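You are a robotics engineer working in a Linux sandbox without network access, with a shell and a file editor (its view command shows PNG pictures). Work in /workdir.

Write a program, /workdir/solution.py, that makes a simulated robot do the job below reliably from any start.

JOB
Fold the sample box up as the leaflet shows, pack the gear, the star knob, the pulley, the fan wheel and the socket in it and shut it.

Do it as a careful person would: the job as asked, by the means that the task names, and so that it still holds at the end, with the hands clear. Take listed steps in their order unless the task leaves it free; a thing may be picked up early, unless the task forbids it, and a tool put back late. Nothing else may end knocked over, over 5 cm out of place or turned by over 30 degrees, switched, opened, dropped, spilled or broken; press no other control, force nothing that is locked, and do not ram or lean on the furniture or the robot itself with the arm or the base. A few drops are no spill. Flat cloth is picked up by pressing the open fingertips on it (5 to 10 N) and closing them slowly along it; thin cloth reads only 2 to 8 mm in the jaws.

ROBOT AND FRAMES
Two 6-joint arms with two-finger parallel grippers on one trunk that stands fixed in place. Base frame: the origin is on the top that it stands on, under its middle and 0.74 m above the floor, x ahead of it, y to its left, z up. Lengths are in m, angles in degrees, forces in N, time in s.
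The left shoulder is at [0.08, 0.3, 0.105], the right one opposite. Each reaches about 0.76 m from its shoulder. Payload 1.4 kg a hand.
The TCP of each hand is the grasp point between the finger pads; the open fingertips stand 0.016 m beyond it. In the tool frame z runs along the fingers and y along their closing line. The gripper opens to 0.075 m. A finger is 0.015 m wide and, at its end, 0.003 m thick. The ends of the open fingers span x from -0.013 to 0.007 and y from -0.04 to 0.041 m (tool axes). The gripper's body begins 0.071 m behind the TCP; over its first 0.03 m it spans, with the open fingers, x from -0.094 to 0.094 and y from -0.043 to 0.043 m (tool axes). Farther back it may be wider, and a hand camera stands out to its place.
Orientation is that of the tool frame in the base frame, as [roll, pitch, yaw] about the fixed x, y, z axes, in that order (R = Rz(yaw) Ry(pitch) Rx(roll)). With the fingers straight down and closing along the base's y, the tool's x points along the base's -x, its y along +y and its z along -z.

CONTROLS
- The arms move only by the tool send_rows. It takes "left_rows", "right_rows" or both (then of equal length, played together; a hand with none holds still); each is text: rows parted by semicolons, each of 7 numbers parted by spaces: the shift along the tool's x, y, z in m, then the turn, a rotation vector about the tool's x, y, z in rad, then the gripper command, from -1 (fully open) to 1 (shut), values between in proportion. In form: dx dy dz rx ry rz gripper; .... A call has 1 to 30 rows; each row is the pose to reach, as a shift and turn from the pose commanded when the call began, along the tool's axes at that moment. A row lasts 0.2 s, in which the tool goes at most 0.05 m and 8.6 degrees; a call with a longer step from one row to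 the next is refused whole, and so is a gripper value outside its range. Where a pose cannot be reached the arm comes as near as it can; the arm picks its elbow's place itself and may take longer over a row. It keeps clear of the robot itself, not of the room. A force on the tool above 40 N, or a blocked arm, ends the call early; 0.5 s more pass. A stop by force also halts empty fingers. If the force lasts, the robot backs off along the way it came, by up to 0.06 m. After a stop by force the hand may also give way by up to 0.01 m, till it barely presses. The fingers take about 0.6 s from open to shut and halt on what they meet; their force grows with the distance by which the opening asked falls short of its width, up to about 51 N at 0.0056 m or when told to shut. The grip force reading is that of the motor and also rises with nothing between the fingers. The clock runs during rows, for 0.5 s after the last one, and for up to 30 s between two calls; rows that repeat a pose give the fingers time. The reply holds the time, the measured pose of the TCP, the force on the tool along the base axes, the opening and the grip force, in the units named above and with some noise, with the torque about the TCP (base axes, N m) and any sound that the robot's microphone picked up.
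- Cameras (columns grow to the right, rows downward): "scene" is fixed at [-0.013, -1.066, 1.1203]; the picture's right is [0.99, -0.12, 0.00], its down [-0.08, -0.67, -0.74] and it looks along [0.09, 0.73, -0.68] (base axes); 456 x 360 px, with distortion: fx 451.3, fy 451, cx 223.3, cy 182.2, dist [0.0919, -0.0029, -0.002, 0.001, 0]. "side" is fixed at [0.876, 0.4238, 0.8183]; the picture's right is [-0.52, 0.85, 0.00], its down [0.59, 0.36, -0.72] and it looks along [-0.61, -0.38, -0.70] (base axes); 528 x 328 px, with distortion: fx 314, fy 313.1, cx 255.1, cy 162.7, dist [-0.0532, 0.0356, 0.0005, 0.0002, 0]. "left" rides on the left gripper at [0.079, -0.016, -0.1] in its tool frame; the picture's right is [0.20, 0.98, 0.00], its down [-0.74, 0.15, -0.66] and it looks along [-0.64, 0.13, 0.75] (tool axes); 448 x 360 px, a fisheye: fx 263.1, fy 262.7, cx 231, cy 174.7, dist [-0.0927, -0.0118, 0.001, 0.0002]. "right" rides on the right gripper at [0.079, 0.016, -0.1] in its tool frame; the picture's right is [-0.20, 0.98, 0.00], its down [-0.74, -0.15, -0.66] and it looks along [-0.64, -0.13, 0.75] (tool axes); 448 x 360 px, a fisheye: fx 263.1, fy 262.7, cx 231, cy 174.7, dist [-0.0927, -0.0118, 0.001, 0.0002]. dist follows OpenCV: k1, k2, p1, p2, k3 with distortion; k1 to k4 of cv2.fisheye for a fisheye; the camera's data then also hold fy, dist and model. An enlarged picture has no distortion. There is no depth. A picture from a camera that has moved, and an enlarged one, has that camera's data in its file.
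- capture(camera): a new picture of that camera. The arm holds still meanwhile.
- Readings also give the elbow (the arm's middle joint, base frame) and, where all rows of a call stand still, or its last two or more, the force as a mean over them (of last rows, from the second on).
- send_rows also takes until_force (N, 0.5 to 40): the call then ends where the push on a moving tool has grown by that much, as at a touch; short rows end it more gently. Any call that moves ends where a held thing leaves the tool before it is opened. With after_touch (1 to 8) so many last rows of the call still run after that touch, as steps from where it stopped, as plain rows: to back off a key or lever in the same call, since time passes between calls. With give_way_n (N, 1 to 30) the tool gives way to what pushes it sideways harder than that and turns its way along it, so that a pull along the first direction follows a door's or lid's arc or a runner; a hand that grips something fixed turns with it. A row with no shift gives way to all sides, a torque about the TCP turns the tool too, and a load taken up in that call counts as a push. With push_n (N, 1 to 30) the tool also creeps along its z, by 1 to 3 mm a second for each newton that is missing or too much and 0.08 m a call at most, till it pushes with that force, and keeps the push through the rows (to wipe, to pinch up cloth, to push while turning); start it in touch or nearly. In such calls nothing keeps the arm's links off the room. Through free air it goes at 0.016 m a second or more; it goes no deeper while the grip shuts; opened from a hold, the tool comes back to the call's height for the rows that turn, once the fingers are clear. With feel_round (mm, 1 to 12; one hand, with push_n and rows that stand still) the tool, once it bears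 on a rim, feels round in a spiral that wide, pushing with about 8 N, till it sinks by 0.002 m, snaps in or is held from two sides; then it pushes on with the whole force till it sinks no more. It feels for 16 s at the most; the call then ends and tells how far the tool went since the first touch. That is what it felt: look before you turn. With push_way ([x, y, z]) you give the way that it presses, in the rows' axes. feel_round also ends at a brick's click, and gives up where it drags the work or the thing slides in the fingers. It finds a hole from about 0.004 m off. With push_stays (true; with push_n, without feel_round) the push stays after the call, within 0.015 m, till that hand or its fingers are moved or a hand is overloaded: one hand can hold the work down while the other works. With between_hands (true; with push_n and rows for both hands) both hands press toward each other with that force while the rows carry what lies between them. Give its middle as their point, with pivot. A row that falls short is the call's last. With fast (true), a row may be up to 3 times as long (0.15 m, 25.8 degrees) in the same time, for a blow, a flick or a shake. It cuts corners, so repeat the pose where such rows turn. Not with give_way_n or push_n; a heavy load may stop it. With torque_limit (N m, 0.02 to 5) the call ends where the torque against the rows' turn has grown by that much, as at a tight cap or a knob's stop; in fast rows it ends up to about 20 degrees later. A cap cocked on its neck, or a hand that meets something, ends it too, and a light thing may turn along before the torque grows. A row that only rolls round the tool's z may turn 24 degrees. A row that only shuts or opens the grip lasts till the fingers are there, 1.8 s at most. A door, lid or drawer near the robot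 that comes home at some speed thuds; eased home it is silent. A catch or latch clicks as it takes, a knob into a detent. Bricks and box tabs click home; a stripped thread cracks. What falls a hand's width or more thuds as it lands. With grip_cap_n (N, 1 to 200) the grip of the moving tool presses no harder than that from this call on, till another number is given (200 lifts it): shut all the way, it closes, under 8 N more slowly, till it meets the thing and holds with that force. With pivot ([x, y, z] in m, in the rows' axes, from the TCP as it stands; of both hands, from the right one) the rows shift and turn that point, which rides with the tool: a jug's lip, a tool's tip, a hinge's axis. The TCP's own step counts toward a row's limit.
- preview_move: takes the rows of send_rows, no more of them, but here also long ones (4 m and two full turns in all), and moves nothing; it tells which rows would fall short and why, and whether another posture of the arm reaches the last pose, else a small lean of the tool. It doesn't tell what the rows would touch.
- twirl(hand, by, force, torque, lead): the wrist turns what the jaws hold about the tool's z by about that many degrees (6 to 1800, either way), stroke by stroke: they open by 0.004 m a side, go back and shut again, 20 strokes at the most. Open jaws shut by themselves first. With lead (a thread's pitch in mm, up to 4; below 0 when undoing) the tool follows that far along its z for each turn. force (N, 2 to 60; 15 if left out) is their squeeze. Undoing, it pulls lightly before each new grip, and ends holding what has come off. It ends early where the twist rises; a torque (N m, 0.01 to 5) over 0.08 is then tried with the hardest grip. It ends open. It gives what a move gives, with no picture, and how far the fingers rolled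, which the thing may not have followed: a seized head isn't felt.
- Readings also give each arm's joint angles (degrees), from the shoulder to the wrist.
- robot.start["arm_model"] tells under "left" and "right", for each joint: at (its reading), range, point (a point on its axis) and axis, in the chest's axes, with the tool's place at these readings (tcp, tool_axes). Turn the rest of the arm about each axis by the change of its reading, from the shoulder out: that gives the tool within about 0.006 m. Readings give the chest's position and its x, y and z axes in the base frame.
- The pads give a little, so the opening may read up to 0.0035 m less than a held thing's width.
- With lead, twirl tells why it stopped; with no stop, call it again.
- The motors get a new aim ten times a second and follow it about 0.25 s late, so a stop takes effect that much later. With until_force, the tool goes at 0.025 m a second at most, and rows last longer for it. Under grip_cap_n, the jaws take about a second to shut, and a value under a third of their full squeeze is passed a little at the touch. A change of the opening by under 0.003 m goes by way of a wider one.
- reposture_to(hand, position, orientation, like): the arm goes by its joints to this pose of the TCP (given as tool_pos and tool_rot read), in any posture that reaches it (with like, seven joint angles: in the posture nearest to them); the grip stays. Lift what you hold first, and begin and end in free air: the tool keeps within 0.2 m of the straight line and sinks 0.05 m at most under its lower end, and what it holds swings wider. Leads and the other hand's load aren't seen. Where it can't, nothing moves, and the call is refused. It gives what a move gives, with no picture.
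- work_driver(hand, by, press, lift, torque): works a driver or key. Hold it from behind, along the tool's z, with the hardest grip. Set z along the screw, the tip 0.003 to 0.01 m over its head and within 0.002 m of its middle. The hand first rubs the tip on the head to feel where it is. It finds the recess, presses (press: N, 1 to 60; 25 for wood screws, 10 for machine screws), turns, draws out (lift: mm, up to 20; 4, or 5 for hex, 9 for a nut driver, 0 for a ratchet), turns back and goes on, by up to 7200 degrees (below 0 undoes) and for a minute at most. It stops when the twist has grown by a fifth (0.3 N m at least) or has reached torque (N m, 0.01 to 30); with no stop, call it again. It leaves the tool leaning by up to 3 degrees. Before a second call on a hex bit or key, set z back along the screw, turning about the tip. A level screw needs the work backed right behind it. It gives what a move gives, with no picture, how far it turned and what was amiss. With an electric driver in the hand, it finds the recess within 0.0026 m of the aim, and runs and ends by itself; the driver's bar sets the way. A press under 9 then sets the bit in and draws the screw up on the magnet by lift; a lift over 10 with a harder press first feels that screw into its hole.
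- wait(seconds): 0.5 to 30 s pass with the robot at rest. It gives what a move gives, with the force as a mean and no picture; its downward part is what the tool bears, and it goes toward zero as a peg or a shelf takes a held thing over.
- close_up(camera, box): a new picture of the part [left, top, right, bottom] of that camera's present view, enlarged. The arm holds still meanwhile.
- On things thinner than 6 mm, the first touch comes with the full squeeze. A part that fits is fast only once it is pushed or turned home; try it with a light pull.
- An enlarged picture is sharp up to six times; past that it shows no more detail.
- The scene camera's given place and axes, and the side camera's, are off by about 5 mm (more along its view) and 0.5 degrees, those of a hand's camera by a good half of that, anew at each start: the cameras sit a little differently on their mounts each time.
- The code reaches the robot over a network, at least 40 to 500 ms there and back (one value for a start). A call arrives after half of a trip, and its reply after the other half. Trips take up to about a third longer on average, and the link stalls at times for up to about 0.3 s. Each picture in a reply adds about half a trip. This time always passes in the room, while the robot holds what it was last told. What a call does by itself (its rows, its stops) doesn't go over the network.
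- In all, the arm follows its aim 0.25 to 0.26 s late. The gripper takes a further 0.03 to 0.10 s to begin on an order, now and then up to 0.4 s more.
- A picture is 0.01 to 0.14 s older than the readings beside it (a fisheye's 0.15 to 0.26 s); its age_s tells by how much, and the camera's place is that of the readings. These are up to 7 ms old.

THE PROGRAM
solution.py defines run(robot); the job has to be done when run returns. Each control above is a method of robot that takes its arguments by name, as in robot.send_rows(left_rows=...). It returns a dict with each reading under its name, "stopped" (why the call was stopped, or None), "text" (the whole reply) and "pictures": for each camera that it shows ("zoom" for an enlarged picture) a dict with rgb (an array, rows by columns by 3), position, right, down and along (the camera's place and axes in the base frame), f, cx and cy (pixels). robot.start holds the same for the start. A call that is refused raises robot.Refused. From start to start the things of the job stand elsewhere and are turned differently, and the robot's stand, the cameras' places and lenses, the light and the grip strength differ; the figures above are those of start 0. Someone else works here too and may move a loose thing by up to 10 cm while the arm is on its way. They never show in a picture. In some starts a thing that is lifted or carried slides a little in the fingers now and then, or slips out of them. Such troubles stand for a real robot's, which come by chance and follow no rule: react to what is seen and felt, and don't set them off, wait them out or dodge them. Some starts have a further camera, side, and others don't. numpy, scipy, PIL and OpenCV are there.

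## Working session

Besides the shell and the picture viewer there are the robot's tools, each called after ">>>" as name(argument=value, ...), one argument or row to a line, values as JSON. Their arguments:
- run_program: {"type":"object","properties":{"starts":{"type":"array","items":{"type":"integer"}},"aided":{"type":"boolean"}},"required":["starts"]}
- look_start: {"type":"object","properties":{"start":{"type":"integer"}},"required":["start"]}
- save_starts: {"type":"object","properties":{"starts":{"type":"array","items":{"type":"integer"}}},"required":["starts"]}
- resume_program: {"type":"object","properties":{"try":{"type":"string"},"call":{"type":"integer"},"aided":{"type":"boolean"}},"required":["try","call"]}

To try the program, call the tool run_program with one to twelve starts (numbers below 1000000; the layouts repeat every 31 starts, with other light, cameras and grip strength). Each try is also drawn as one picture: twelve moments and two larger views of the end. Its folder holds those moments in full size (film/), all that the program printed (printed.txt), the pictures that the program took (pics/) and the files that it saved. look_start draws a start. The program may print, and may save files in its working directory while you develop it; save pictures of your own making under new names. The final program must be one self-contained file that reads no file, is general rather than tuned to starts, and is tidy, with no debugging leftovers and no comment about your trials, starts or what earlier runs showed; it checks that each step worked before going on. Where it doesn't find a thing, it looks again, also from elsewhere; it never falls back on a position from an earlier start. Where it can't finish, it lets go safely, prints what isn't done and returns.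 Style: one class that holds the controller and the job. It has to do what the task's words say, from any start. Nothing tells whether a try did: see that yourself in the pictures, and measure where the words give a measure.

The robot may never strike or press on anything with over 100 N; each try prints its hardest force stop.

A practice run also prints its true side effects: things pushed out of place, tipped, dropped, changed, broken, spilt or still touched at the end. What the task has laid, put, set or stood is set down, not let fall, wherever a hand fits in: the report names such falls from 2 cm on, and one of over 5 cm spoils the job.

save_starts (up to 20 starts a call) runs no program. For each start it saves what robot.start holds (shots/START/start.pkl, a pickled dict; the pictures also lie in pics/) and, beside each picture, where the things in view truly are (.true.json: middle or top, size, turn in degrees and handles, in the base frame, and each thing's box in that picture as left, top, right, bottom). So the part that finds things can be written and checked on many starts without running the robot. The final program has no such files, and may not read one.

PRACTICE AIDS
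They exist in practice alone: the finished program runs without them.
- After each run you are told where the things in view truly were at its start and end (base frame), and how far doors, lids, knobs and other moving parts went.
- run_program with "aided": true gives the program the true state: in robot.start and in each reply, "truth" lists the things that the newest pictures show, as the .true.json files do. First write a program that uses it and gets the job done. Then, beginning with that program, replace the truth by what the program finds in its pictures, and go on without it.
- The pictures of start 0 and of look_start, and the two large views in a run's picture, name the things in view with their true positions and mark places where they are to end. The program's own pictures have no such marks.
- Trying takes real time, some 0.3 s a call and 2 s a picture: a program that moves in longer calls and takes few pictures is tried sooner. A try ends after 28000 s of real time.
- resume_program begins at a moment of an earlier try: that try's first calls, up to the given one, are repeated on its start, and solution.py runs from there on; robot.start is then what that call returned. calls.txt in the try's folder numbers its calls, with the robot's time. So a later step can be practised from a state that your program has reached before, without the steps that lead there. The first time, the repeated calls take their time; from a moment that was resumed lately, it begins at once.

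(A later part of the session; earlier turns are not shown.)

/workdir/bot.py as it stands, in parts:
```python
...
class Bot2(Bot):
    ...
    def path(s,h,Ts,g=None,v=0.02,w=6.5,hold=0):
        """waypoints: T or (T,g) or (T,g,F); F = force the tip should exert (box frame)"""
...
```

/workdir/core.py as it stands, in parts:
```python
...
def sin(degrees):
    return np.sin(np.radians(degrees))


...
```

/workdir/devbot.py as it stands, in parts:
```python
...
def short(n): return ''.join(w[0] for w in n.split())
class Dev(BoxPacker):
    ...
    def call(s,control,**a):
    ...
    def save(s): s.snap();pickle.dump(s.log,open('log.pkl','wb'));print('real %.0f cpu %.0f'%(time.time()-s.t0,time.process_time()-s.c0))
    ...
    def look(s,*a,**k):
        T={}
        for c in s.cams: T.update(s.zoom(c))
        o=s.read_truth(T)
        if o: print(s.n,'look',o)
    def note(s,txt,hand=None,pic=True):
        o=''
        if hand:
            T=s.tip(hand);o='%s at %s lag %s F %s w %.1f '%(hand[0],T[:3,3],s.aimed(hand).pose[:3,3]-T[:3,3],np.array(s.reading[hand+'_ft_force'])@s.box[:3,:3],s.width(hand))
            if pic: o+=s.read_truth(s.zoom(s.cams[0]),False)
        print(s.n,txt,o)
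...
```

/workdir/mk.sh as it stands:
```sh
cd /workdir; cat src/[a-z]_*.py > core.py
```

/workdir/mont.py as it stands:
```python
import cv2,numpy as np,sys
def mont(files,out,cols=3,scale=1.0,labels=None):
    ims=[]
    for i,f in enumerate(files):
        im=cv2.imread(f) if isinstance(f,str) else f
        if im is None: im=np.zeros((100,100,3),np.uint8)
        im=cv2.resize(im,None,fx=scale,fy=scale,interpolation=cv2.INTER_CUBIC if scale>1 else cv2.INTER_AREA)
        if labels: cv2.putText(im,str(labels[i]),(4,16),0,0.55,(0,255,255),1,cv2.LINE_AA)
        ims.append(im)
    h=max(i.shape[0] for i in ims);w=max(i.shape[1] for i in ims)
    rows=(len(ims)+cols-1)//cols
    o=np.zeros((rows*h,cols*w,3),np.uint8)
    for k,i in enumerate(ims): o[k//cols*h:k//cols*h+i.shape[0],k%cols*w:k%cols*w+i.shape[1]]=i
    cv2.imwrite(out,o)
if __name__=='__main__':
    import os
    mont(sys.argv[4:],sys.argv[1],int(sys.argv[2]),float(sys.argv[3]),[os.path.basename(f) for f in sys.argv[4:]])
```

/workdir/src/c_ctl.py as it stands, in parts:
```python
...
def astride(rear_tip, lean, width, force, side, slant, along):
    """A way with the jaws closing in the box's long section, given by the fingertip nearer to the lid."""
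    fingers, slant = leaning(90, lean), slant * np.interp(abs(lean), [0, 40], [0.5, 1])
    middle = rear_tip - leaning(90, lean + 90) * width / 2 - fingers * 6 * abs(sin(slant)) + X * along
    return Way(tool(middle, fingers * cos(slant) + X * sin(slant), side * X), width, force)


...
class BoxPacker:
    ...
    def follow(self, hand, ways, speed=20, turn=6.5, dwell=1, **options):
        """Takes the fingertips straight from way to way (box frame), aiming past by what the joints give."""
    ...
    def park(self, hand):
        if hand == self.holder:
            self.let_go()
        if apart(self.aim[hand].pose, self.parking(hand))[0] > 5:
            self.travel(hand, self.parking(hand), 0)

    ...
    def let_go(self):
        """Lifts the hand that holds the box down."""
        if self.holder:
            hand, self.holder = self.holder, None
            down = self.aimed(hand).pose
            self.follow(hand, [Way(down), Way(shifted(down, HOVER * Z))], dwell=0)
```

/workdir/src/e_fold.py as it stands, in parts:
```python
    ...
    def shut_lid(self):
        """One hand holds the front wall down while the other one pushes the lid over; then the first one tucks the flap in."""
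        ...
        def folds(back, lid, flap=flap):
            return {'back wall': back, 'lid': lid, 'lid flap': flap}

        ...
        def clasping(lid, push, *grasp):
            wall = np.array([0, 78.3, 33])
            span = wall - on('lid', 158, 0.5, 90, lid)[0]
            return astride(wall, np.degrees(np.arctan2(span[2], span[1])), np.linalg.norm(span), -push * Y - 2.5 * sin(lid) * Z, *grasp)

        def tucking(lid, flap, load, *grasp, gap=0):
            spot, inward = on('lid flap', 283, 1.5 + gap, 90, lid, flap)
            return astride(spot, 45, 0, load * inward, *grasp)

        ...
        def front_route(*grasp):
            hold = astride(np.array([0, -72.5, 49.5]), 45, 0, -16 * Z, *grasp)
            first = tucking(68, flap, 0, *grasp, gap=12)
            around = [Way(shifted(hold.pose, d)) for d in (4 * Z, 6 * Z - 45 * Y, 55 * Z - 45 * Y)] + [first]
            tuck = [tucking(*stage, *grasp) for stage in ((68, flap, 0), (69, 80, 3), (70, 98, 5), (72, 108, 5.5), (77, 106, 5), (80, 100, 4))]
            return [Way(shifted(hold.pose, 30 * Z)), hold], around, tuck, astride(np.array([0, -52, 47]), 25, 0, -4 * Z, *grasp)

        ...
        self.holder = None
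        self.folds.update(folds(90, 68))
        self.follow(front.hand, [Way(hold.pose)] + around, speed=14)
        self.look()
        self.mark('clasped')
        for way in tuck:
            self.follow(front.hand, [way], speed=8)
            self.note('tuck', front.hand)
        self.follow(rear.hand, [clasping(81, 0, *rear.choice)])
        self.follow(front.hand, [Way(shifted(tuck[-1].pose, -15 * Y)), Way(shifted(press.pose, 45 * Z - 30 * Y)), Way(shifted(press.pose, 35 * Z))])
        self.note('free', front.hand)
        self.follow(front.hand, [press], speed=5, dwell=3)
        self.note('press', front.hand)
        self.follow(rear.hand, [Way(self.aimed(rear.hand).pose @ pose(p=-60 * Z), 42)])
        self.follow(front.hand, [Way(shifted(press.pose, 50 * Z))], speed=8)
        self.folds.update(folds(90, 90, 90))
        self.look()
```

View /workdir/v/a.png

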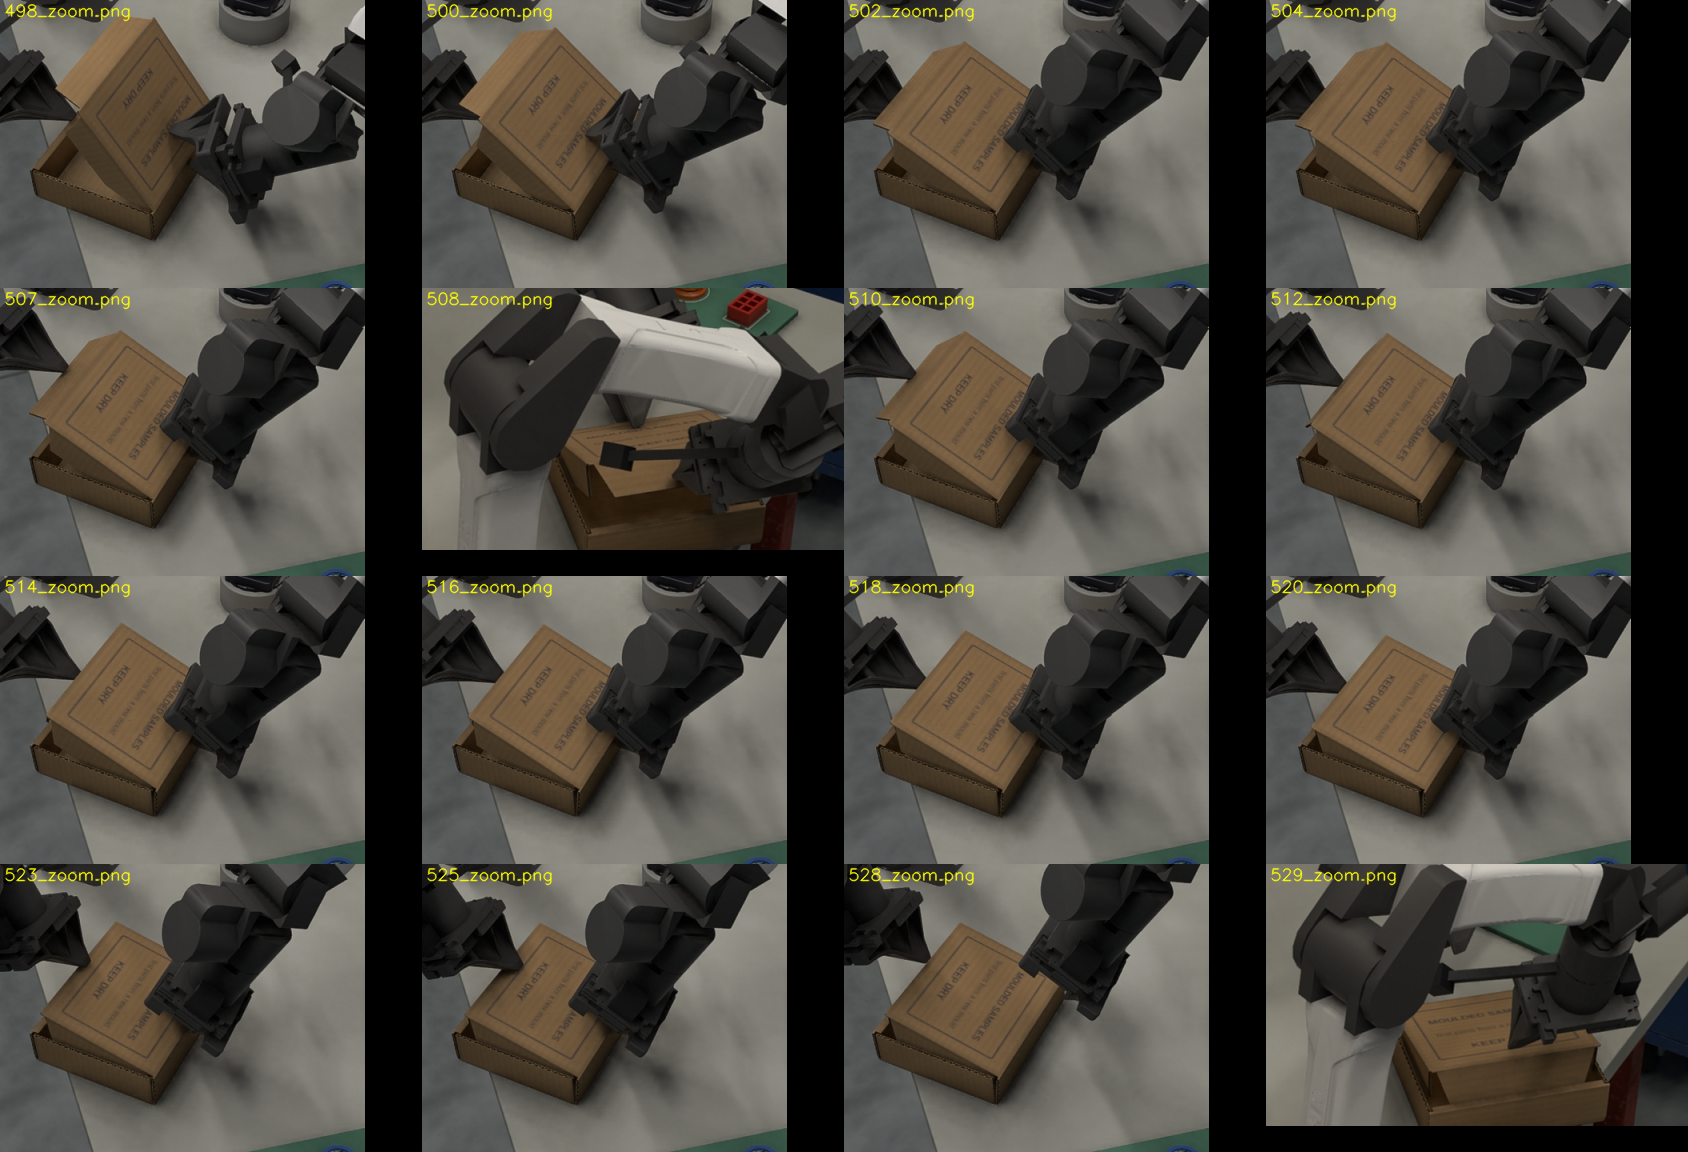

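```bash
cd /workdir && python3 - <<'EOF'
p='src/e_fold.py';s=open(p).read()
s=s.replace("-push * Y - 2.5 * sin(lid) * Z, *grasp)","-push * Y - 4.5 * sin(lid) * Z, *grasp)")
s=s.replace("return astride(spot, 45, 0, load * inward, *grasp)","return astride(spot, 45, 0, load * (inward - 0.3 * Z), *grasp)")
s=s.replace("((68, flap, 0), (69, 80, 3), (70, 98, 5), (72, 108, 5.5), (77, 106, 5), (80, 100, 4))","((68, flap, 0), (69, 85, 3), (69, 108, 6), (71, 124, 8), (76, 122, 8), (81, 116, 7))")
s=s.replace("""        self.follow(rear.hand, [clasping(81, 0, *rear.choice)])
""","""        self.follow(rear.hand, [clasping(86, 4, *rear.choice)])
        self.note('clasp', rear.hand)
""")
s=s.replace("""        self.follow(front.hand, [press], speed=5, dwell=3)
""","""        self.follow(front.hand, [press], speed=5, dwell=3, until_force=14)
""")
open(p,'w').write(s)
EOF
sh mk.sh
cat > solution.py <<'EOF'
import sys;sys.path.insert(0,'/workdir')
from devbot import *
def run(robot):
    b=Dev(robot,'047_start1',432)
    b.view=((0,20,50),320)
    try:
        b.cams=('side','scene')
        b.let_go();b.look();print({short(k):round(v) for k,v in b.folds.items()},b.box[:2,3])
        if b.folds['lid flap']<45 or b.folds['floor']>2: return
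        b.parts={}
        b.shut_lid()
        b.park('right');b.park('left');b.call('wait',seconds=20);b.look()
    finally: b.save()
EOF
```

```text
(no output)
```

>>> resume_program(
  try="047_start1",
  call=432,
  aided=true,
)

```text
start 1: the program ran to its end; ended at 895 s after 53 calls; force stops 0; side effects: none; picture: runs/048_start1/film.png
truly, at the start (base frame, m): sample box middle [0.224, 0.011, 0.002], turned 70.0 degrees; gear middle [0.411, 0.369, 0.017], turned -142.0 degrees; sample box inside top [0.223, 0.011, 0.003], turned 70.0 degrees; star knob middle [0.348, 0.32, 0.017], turned -142.0 degrees; pulley middle [0.459, 0.308, 0.017], turned -142.0 degrees; fan wheel middle [0.396, 0.258, 0.017], turned -142.0 degrees; socket middle [0.507, 0.246, 0.017], turned -142.0 degrees; sample board middle [0.424, 0.288, 0.004], turned -142.0 degrees; sample box left front ear middle [0.283, -0.126, 0.002], turned to -0.0 degrees (shut 90.0, open 0.0); sample box right front ear middle [0.357, 0.079, 0.002], turned to -0.0 degrees (shut 90.0, open 0.0); sample box right side middle [0.261, 0.114, 0.002], turned to 0.0 degrees (shut 90.0, open 0.0); sample box inner wall middle [0.366, -0.04, 0.002], turned to 0.0 degrees (shut 90.0, open 0.0); sample box wall top middle [0.342, -0.032, 0.002], turned to -0.0 degrees (shut 90.0, open 0.0); sample box right back ear middle [0.169, 0.147, 0.002], turned to 0.0 degrees (shut 90.0, open 0.0); sample box front wall middle [0.318, -0.023, 0.002], turned to -0.0 degrees (shut 90.0, open 0.0); sample box left side middle [0.187, -0.092, 0.002], turned to 0.0 degrees (shut 90.0, open 0.0)
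truly, at the end (base frame, m): sample box middle [0.308, -0.033, 0.002], turned 1.0 degrees; gear middle [0.411, 0.369, 0.017], turned -142.0 degrees; sample box inside top [0.308, -0.031, 0.003], turned 1.0 degrees; star knob middle [0.348, 0.32, 0.017], turned -142.0 degrees; pulley middle [0.459, 0.308, 0.017], turned -142.0 degrees; fan wheel middle [0.396, 0.258, 0.017], turned -142.0 degrees; socket middle [0.507, 0.246, 0.017], turned -142.0 degrees; sample board middle [0.424, 0.288, 0.004], turned -142.0 degrees; sample box wall top middle [0.309, -0.107, 0.047], turned to 89.9 degrees (shut 90.0, open 0.0); sample box front wall middle [0.309, -0.11, 0.024], turned to 89.3 degrees (shut 90.0, open 0.0); sample box inner wall middle [0.309, -0.103, 0.024], turned to 89.2 degrees (shut 90.0, open 0.0); sample box right front ear middle [0.367, -0.106, 0.024], turned to 89.6 degrees (shut 90.0, open 0.0); sample box lid flap middle [0.309, -0.098, 0.03], turned to 87.3 degrees (shut 90.0, open 0.0); sample box back wall middle [0.307, 0.045, 0.024], turned to 87.1 degrees (shut 90.0, open 0.0); sample box right back ear middle [0.369, 0.041, 0.024], turned to 89.4 degrees (shut 90.0, open 0.0); sample box lid middle [0.308, -0.026, 0.047], turned to 92.1 degrees (shut 90.0, open 0.0)
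truly, parts that move: sample box left front ear turns from 90 (shut) to 0 (open) degrees: -0 at the start, -0 to 90.9 on the way, 89.6 at the end; sample box right front ear turns from 90 (shut) to 0 (open) degrees: -0 at the start, -0 to 90.9 on the way, 89.6 at the end; sample box right side turns from 90 (shut) to 0 (open) degrees: 0 at the start, 0 to 90.2 on the way, 89.8 at the end; sample box inner wall turns from 90 (shut) to 0 (open) degrees: 0 at the start, 0 to 89.2 on the way, 89.2 at the end; sample box wall top turns from 90 (shut) to 0 (open) degrees: -0 at the start, -0 to 90.9 on the way, 89.9 at the end; sample box right back ear turns from 90 (shut) to 0 (open) degrees: 0 at the start, 0 to 103.5 on the way, 89.4 at the end; sample box front wall turns from 90 (shut) to 0 (open) degrees: -0 at the start, -0 to 90.6 on the way, 89.3 at the end; sample box left side turns from 90 (shut) to 0 (open) degrees: 0 at the start, 0 to 89.6 on the way, 89.3 at the end
{'fw': 89, 'wt': 91, 'iw': 88, 'bw': 37, 'l': 0, 'lf': 53, 'ls': 90, 'lfe': 90, 'lbe': 87, 'llw': 96, 'rs': 90, 'rfe': 90, 'rbe': 86, 'rlw': 89, 'f': 0} [309 -27]
  shut the lid: l (-1, 15, 0) m0.76 (7) | (-1, 0, 0) [0.0 -52] m1.00
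443 rise l at [-1.3 99 165] lag [1.3 -0.2 -0.2] F [2.1 0.6 0.5] w 0.1 l=4
445 over l at [-1.3 85 128] lag [1.3 1.3 -2.5] F [-0.4 1.7 2.1] w 0.1 
447 over l at [-1.3 88 73] lag [1.3 2.7 -4.2] F [-0.5 0.3 2.7] w 45.1 bw=90 lbe=90 l=6 rbe=90
449 over l at [-2.5 65 59] lag [2.5 2.5 -3.4] F [0.2 10.5 5.1] w 49.5 moved [-0.2 -1.8] 0 lbe=103 l=33 rbe=103
451 over l at [-1.6 62 53] lag [1.6 2.3 -0.9] F [0.5 4.5 2.0] w 47.7 moved [-0.2 -2.2] 0 l=48
453 over l at [-1.4 60 49] lag [1.4 1.9 0.1] F [0.3 3.6 1.0] w 45.3 moved [-0.2 -1.8] 0 l=63
455 relax l at [0.3 62 48] lag [-0.3 -0.3 0.9] F [-1.6 -0.1 2.4] w 45.6 moved [-0.2 -1.8] 0 lbe=90
458 look moved [-0.2 -1.5] 0 rbe=90
== MARK 458 clasped t=845
460 tuck r at [-0.3 -73 95] lag [0.3 -0.1 -1.7] F [1.4 -0.6 2.1] w 0.0 lf=55
462 tuck r at [-1.0 -68 81] lag [1.0 0.7 1.0] F [-0.4 -2.4 1.2] w 0.0 bw=86 l=71 lf=70
464 tuck r at [-1.4 -60 78] lag [1.4 -0.6 1.8] F [0.7 -4.5 1.0] w 0.0 lf=91
466 tuck r at [-1.6 -53 75] lag [1.6 -3.9 -1.0] F [1.1 -5.6 1.2] w 0.0 bw=84 l=73 lf=111
468 tuck r at [-3.1 -53 66] lag [3.1 -6.3 -2.9] F [4.5 -2.5 1.1] w 0.0 
470 tuck r at [-2.7 -54 55] lag [2.7 -7.6 -4.9] F [-0.1 -2.2 1.0] w 0.0 moved [0.0 3.3] 0 l=77 lf=106
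472 clasp l at [-0.9 57 45] lag [0.9 3.4 -2.0] F [-1.0 4.2 6.8] w 42.5 moved [-0.0 -3.0] 0 bw=90 lf=125
474 free r at [-1.7 -51 82] lag [1.7 -0.8 0.1] F [-2.7 -1.5 -0.1] w 0.0 moved [-0.4 -3.7] 0 lf=96
476 press r at [-1.3 -54 45] lag [1.3 2.0 2.0] F [-0.2 0.6 1.7] w 0.0 moved [-0.7 -4.0] 1 l=91 lf=88
480 look moved [-0.7 -4.3] 1 bw=87
real 164 cpu 1
```

View /workdir/runs/048_start1/film.png

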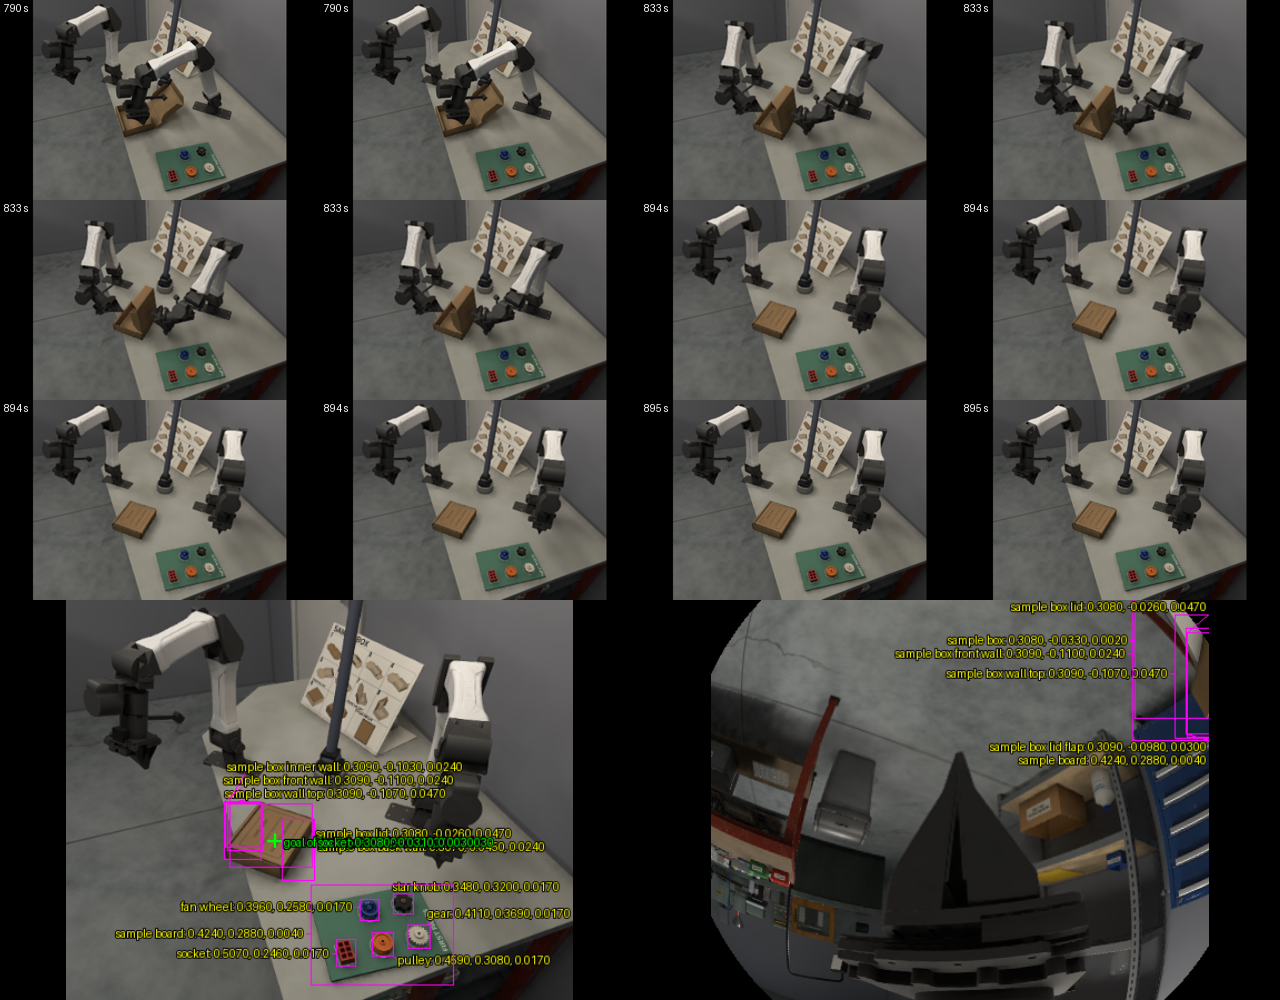

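```bash
cd /workdir; cat vis.py; grep -n "def calibrate" -A75 bot.py; cat dev.py | head -70; cat t7.py
```

```text
from dev import *
from scipy.ndimage import map_coordinates, gaussian_filter, gaussian_filter1d
# half outline (x>0), mm, going from front to back
HALF=[(0,-170.5),(33,-170.5),(34,-173.5),(65,-173.5),(66,-170.5),(81.5,-170.5),(83.5,-128.4),(83.5,-121.7),(86.5,-121.7),(86.5,-76.5),
      (89,-76.5),(90,-131),(120,-131),(130.5,-112.5),(130.5,-73.2),(132,-73.2),(132,73.2),(130.5,73.2),(130,106.5),(119.5,124.7),(89.5,124.7),(89.5,73.2),(86.5,73.2),(86.5,121.6),(83,121.6),
      (83,127),(92,129.5),(101,137),(110,149.5),(118.5,166.5),(118.5,242),(83,256.5),(83,264),(78,264),(65,300.5),(0,300.5)]
OUT=np.array(HALF+[(-x,y) for x,y in HALF[::-1]][1:-1])/1000
SLOTS=[np.array([(s*31,-72.3),(s*31,-67.3),(s*68,-67.3),(s*68,-72.3)][::s])/1000 for s in(1,-1)]
def samples(poly,step=0.005,minlen=0.008):
    P=[];N=[];I=[]
    for k,(a,b) in enumerate(zip(poly,np.roll(poly,-1,0))):
        L=np.linalg.norm(b-a)
        if L<minlen: continue
        n=max(1,int(L/step));t=(b-a)/L
        for s in (np.arange(n)+.5)/n: P.append(a+(b-a)*s);N.append([t[1],-t[0]]);I.append(k)
    return np.array(P),np.array(N),np.array(I)
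def brown(rgb):
    a=rgb.astype(np.float32);return a[...,0]-a[...,2]
def se3(x): return T_(rv(x[3:]),x[:3])
def measure(p,f,C,P,N,reach,dark):
    """C: box->camera"""
    uv=proj_c(p,ap(C,P));n=proj_c(p,ap(C,P+N*1e-3))-uv
    t=proj_c(p,ap(C,P+np.cross([0,0,1],N)*1e-3))-uv;t/=np.linalg.norm(t,axis=1)[:,None]
    nn=np.c_[t[:,1],-t[:,0]];nn*=np.sign((nn*n).sum(1))[:,None]
    s=np.arange(-reach-3,reach+3.01,.5)
    g=uv[:,None]+s[None,:,None]*nn[:,None]
    pr=map_coordinates(f,[g[...,1],g[...,0]],order=1,cval=np.nan);dk=map_coordinates(dark,[g[...,1],g[...,0]],order=0,cval=1)
    d=-gaussian_filter1d(np.nan_to_num(pr),1.5,axis=1,order=1)*2
    d[dk>0]=0;d[:,:6]=0;d[:,-6:]=0
    k=np.clip((d*(1-.3*np.abs(s)/(reach+3))).argmax(1),1,len(s)-2);i=np.arange(len(P))
    a,b,c=d[i,k-1],d[i,k],d[i,k+1]
    off=s[k]+.5*np.clip(.5*(a-c)/np.minimum(a-2*b+c,-1e-6),-.5,.5)
    ok=(b>4)&(a>0)&(c>0)&(ap(C,P)[:,2]>0.02)
    return uv+off[:,None]*nn,nn,ok
def fit(p,C,reaches=(25,18,12,8,5,3,3),P=None,N=None):
    f=gaussian_filter(brown(p['rgb']),.5);dark=cv2.dilate(cv2.morphologyEx((p['rgb'].max(2)<55).astype(np.uint8),cv2.MORPH_OPEN,np.ones((5,5))),np.ones((9,9)))
    dark[:3]=dark[-3:]=1;dark[:,:3]=dark[:,-3:]=1
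    P0,N0,I=samples(OUT);inner=(np.abs(P0[:,0])<.0905)&(np.abs(P0[:,0])>.085)&(P0[:,1]<.123)&(P0[:,1]>-.122)
    sl=[samples(q) for q in SLOTS]
    P=np.r_[P0,sl[0][0],sl[1][0]];N=np.r_[N0,sl[0][1],sl[1][1]];inner=np.r_[inner,np.ones(len(P)-len(P0),bool)]
    P=np.c_[P,np.full(len(P),.003)];N=np.c_[N,np.zeros(len(P))]
    for r in reaches:
        m,nn,ok=measure(p,f,C,P,N,r,dark)
        if r>6: ok&=~inner
        for it in range(4):
            res=lambda x:((proj_c(p,ap(se3(x)@C,P[ok]))-m[ok])*nn[ok]).sum(1)
            e=res(np.zeros(6));J=np.array([(res(np.eye(6)[i]*1e-5)-e)/1e-5 for i in range(6)]).T
            w=1/(1+(e/max(.7,r/4))**2)**2
            H=J.T@(J*w[:,None])+np.diag([1/.01**2]*3+[1/.05**2]*3)*(r/3)**2
            C=se3(-np.linalg.solve(H,J.T@(w*e)))@C
    return C,dict(P=P[ok],N=N[ok],m=m[ok],nn=nn[ok],e=e,H=H)
def draw(p,C,info=None,k=2):
    im=cv2.resize(p['rgb'][:,:,::-1],None,fx=k,fy=k,interpolation=cv2.INTER_CUBIC)
    for poly in [OUT]+SLOTS:
        Q=np.concatenate([np.linspace(a,b,10) for a,b in zip(poly,np.roll(poly,-1,0))])
        uv=proj_c(p,ap(C,np.c_[Q,np.full(len(Q),.003)]))
        cv2.polylines(im,[np.int32(((uv+.5)*k-.5)*16)],True,(255,255,0),1,cv2.LINE_AA,4)
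    if info:
        for u,e in zip(info['m'],info['e']): cv2.circle(im,tuple(np.int32((u+.5)*k)),1,(0,255,0) if abs(e)<1 else (0,0,255),-1)
    return im
84:    def calibrate(s):
85-        obs=[];home={h:s.cmd[h] for h in HANDS}
86-        for h in HANDS:
87-            base=np.array([.06,.3*SG[h],0]);tgt=ap(s.B,[0,-.02,0]);rad=unit(tgt-base);tan=np.cross([0,0,1],rad)
88-            for lean,side,roll,d in((.1,-.5,-80,.12),(.0,0,-30,.09),(.5,.0,10,.1),(.1,.5,50,.12),(.0,0,95,.1)):
89-                R=frame(unit([0,0,-1]+rad*lean+tan*side*SG[h]),x=-rad)@Rz(roll*SG[h])
90-                G=T_(R,tgt-R@(np.array([.079,0,-.1])+unit([-.38,0,.92])*(.14+d)))
91-                if ik(h,G)[1]<.03: print('skip');continue
92-                P=s.jpath(h,G,1);s.rows({h:P+[P[-1]]*2});p=s.cap(h)
93-                C,info=fit(p,inv(s.pose(h)@MOUNT[h])@s.B);obs.append((h,ik(h,s.pose(h))[0],C,info['H']))
94-            s.rows({h:s.jpath(h,home[h],1)})
95-        def f(x,show=False):
96-            Bx=s.B@se3([x[24],x[25],0,0,0,x[26]]);out=[]
97-            for h,q,C,H in obs:
98-                o=0 if h=='left' else 12
99-                E=inv(fk(h,q+x[o:o+6])@MOUNT[h]@se3(x[o+6:o+12]))@Bx@inv(C);e=np.r_[E[:3,3],lg(E[:3,:3])]
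100-                W=np.linalg.cholesky(np.linalg.inv(np.linalg.inv(H)*4+np.diag([.0004**2]*3+[.003**2]*3)))
101-                out.append(e*1e3 if show else W.T@e)
102-            if show: return np.array(out)
103-            return np.r_[np.ravel(out),x/np.r_[np.tile(np.r_[.01,.01,.01,.035,.035,.035,[.002]*3,[.005]*3],2),.001,.001,.01]]
104-        x=least_squares(f,np.zeros(27)).x
105-        for h,o in(('left',0),('right',12)):
106-            s.dq[h]=x[o:o+6];s.M[h]=MOUNT[h]@se3(x[o+6:o+12]);print(h,np.degrees(s.dq[h]).round(2),(x[o+6:o+9]*1e3).round(1))
107-        s.B=s.B@se3([x[24],x[25],0,0,0,x[26]]);print(x[24:],f(x,True).std(0))
108-        s.wait()
109-def P(p,z=(0,0,-1),y=None,x=None): return T_(frame(z,y,x),np.array(p)/1000)
110-def tilt(az,t):
111-    "tool z leaning t deg from straight down, tip pointing to azimuth az (box frame)"
112-    a,t=np.radians(az),np.radians(t);return np.array([np.cos(a)*np.sin(t),np.sin(a)*np.sin(t),-np.cos(t)])
113-def hv(az): return np.array([np.cos(np.radians(az)),np.sin(np.radians(az)),0])
114-def sh(T,d): return T_(T[:3,:3],T[:3,3]+np.array(d)/1000)
115-def loc(T,d): return T@T_(np.eye(3),np.array(d)/1000)
116-def about(T,p,axis,deg):
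117-    R=rv(unit(axis)*np.radians(deg));p=np.array(p)/1000;return T_(R,p-R@p)@T
"""experiment helpers (dev only)"""
import numpy as np, cv2, pickle, json
from scipy.spatial.transform import Rotation as Ro
np.set_printoptions(precision=4,suppress=True,linewidth=200)
def rv(v): return Ro.from_rotvec(v).as_matrix()
def lg(R): return Ro.from_matrix(R).as_rotvec()
def T_(R,p):
    T=np.eye(4);T[:3,:3]=R;T[:3,3]=p;return T
def inv(T): return T_(T[:3,:3].T,-T[:3,:3].T@T[:3,3])
def Rz(a): return rv([0,0,np.radians(a)])
def Rx(a): return rv([np.radians(a),0,0])
def Ry(a): return rv([0,np.radians(a),0])
def unit(v): v=np.asarray(v,float);return v/np.linalg.norm(v)
def ap(T,P): return np.asarray(P,float)@T[:3,:3].T+T[:3,3]
def frame(z,y=None,x=None):
    z=unit(z)
    if y is not None:
        y=np.asarray(y,float);y=unit(y-z*(y@z));x=np.cross(y,z)
    else:
        x=np.asarray(x,float);x=unit(x-z*(x@z));y=np.cross(z,x)
    return np.c_[x,y,z]
IDX=[0,1,3,4,5,6]
class Arm:
    def __init__(s,m,chest):
        s.q0=np.radians(np.array(m['at'])[IDX]);s.rng=np.radians(np.array(m['range'])[IDX])
        s.P=np.array(m['point'])[IDX]+chest;s.A=np.array([unit(a) for a in np.array(m['axis'])[IDX]])
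        s.T0=T_(Ro.from_matrix(np.array(m['tool_axes']).T).as_matrix(),np.array(m['tcp'])+chest)
    def fk(s,q,full=False):
        T=np.eye(4);P=[];A=[]
        for p,a,d in zip(s.P,s.A,q-s.q0):
            P.append(ap(T,p));A.append(T[:3,:3]@a)
            R=cv2.Rodrigues(a*d)[0];T=T@T_(R,p-R@p)
        T=T@s.T0
        return (T,np.array(P),np.array(A)) if full else T
    def ik(s,G,q,n=40):
        q=np.array(q,float)
        for i in range(n):
            T,P,A=s.fk(q,True)
            e=np.r_[G[:3,3]-T[:3,3],0.2*cv2.Rodrigues(G[:3,:3]@T[:3,:3].T)[0].ravel()]
            if np.linalg.norm(e)<2e-5: break
            J=np.r_[np.cross(A,T[:3,3]-P).T,0.2*A.T]
            d=np.linalg.solve(J.T@J+1e-5*np.eye(6),J.T@e)
            q=np.clip(q+d*min(1,0.4/np.abs(d).max()),s.rng[:,0],s.rng[:,1])
        return q,np.linalg.norm(e)
def pose_of(r,h): return T_(Ro.from_euler('xyz',r[h+'_tool_rot'],degrees=True).as_matrix(),r[h+'_tool_pos'])
def q_of(r,h): return np.radians(np.array(r[h+'_joint angles'])[IDX])
def cam_T(p): return T_(Ro.from_matrix(np.c_[p['right'],p['down'],p['along']]).as_matrix(),p['position'])
def proj_c(p,X):
    X=np.asarray(X,float);sh=X.shape[:-1];X=X.reshape(-1,3)
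    if p.get('model')=='fisheye':
        r=np.hypot(X[:,0],X[:,1])+1e-12;t=np.arctan2(r,X[:,2]);k=p['dist'];t2=t*t
        d=t*(1+t2*(k[0]+t2*(k[1]+t2*(k[2]+t2*k[3]))))/r;x=X[:,0]*d;y=X[:,1]*d
    else:
        x=X[:,0]/X[:,2];y=X[:,1]/X[:,2]
        if 'dist' in p:
            k=p['dist'];r2=x*x+y*y;d=1+r2*(k[0]+r2*(k[1]+r2*k[4]))
            x,y=x*d+2*k[2]*x*y+k[3]*(r2+2*x*x),y*d+k[2]*(r2+2*y*y)+2*k[3]*x*y
    return np.c_[p['cx']+p['f']*x,p['cy']+p.get('fy',p['f'])*y].reshape(sh+(2,))
def proj(p,X,T=None): return proj_c(p,ap(inv(cam_T(p) if T is None else T),X))
def box_T(truth):
    b=[t for t in truth if t['name']=='sample box'][0]
    return T_(Rz(b['yaw']),[b['centre'][0],b['centre'][1],0])
def load_pic(path):
    p=json.load(open(path[:-4]+'.json'));p={k:(np.array(v) if isinstance(v,list) else v) for k,v in p.items()}
    p['rgb']=cv2.imread(path)[:,:,::-1].copy();return p
def ortho(p,B,x0,x1,y0,y1,s=2000,z=0.003,T=None):
    X,Y=np.meshgrid(np.arange(x0,x1,1/s),np.arange(y1,y0,-1/s))
    uv=proj(p,ap(B,np.dstack([X,Y,np.full_like(X,z)])),T).astype(np.float32)
    return cv2.remap(p['rgb'],uv[...,0],uv[...,1],cv2.INTER_CUBIC)
from scipy.spatial.transform import Slerp
from dev import *
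from scipy.ndimage import gaussian_filter, map_coordinates
def edge(pics,B):
    c=B[:2,3];f=np.degrees(np.arctan2(-B[1,1],-B[0,1]));best=[]
    D=np.arange(.08,.40,.002);S=np.arange(-.35,.35,.005);A=np.arange(f-50,f+50,1.);score=np.zeros((len(A),len(D)))
    for p in pics:
        g=np.log(gaussian_filter(p['rgb'].astype(float),(.6,.6,0))+8);lum=g.mean(2);grey=np.abs(g[...,0]-g[...,2]-np.median(g[...,0]-g[...,2]))<.22
        for i,a in enumerate(A):
            n=np.array([np.cos(np.radians(a)),np.sin(np.radians(a))]);X=c+D[:,None,None]*n+S[None,:,None]*[-n[1],n[0]]
            uv=proj(p,np.dstack([X,0*X[...,0]]));v=map_coordinates(lum,[uv[...,1],uv[...,0]],order=1,cval=np.nan);ok=map_coordinates(grey,[uv[...,1],uv[...,0]],order=0)
            d=np.nan_to_num(np.roll(v,2,0)-np.roll(v,-2,0))*np.roll(ok,3,0)*(np.roll(v,3,0)>np.log(75));d[:3]=d[-3:]=0
            score[i]+=np.clip(d,-.1,.25).sum(1)
    i,j=np.unravel_index(score.argmax(),score.shape);n=np.array([np.cos(np.radians(A[i])),np.sin(np.radians(A[i]))])
    return A[i],D[j]+n@c,D[j],score.max()
if __name__=='__main__':
    out={}
    for s in range(31):
        tr=[]
        for c in('scene','side','left','right'): tr+=json.load(open(f'shots/{s}/pics/000_{c}.true.json'))['things']
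        B=box_T(tr);P=[load_pic(f'shots/{s}/pics/000_{c}.png') for c in('scene','side')]
        r=[edge([p],B) for p in P];out[s]=edge(P,B)[:2];print(s,np.round(r[0],3),np.round(r[1],3),np.round(out[s],3))
    pickle.dump(out,open('edges.pkl','wb'))
```

```bash
cd /workdir && python3 mont.py v/a.png 6 0.62 $(for i in $(seq 0 23); do echo shots/$i/pics/000_scene.png; done)
```

```text
(no output)
```

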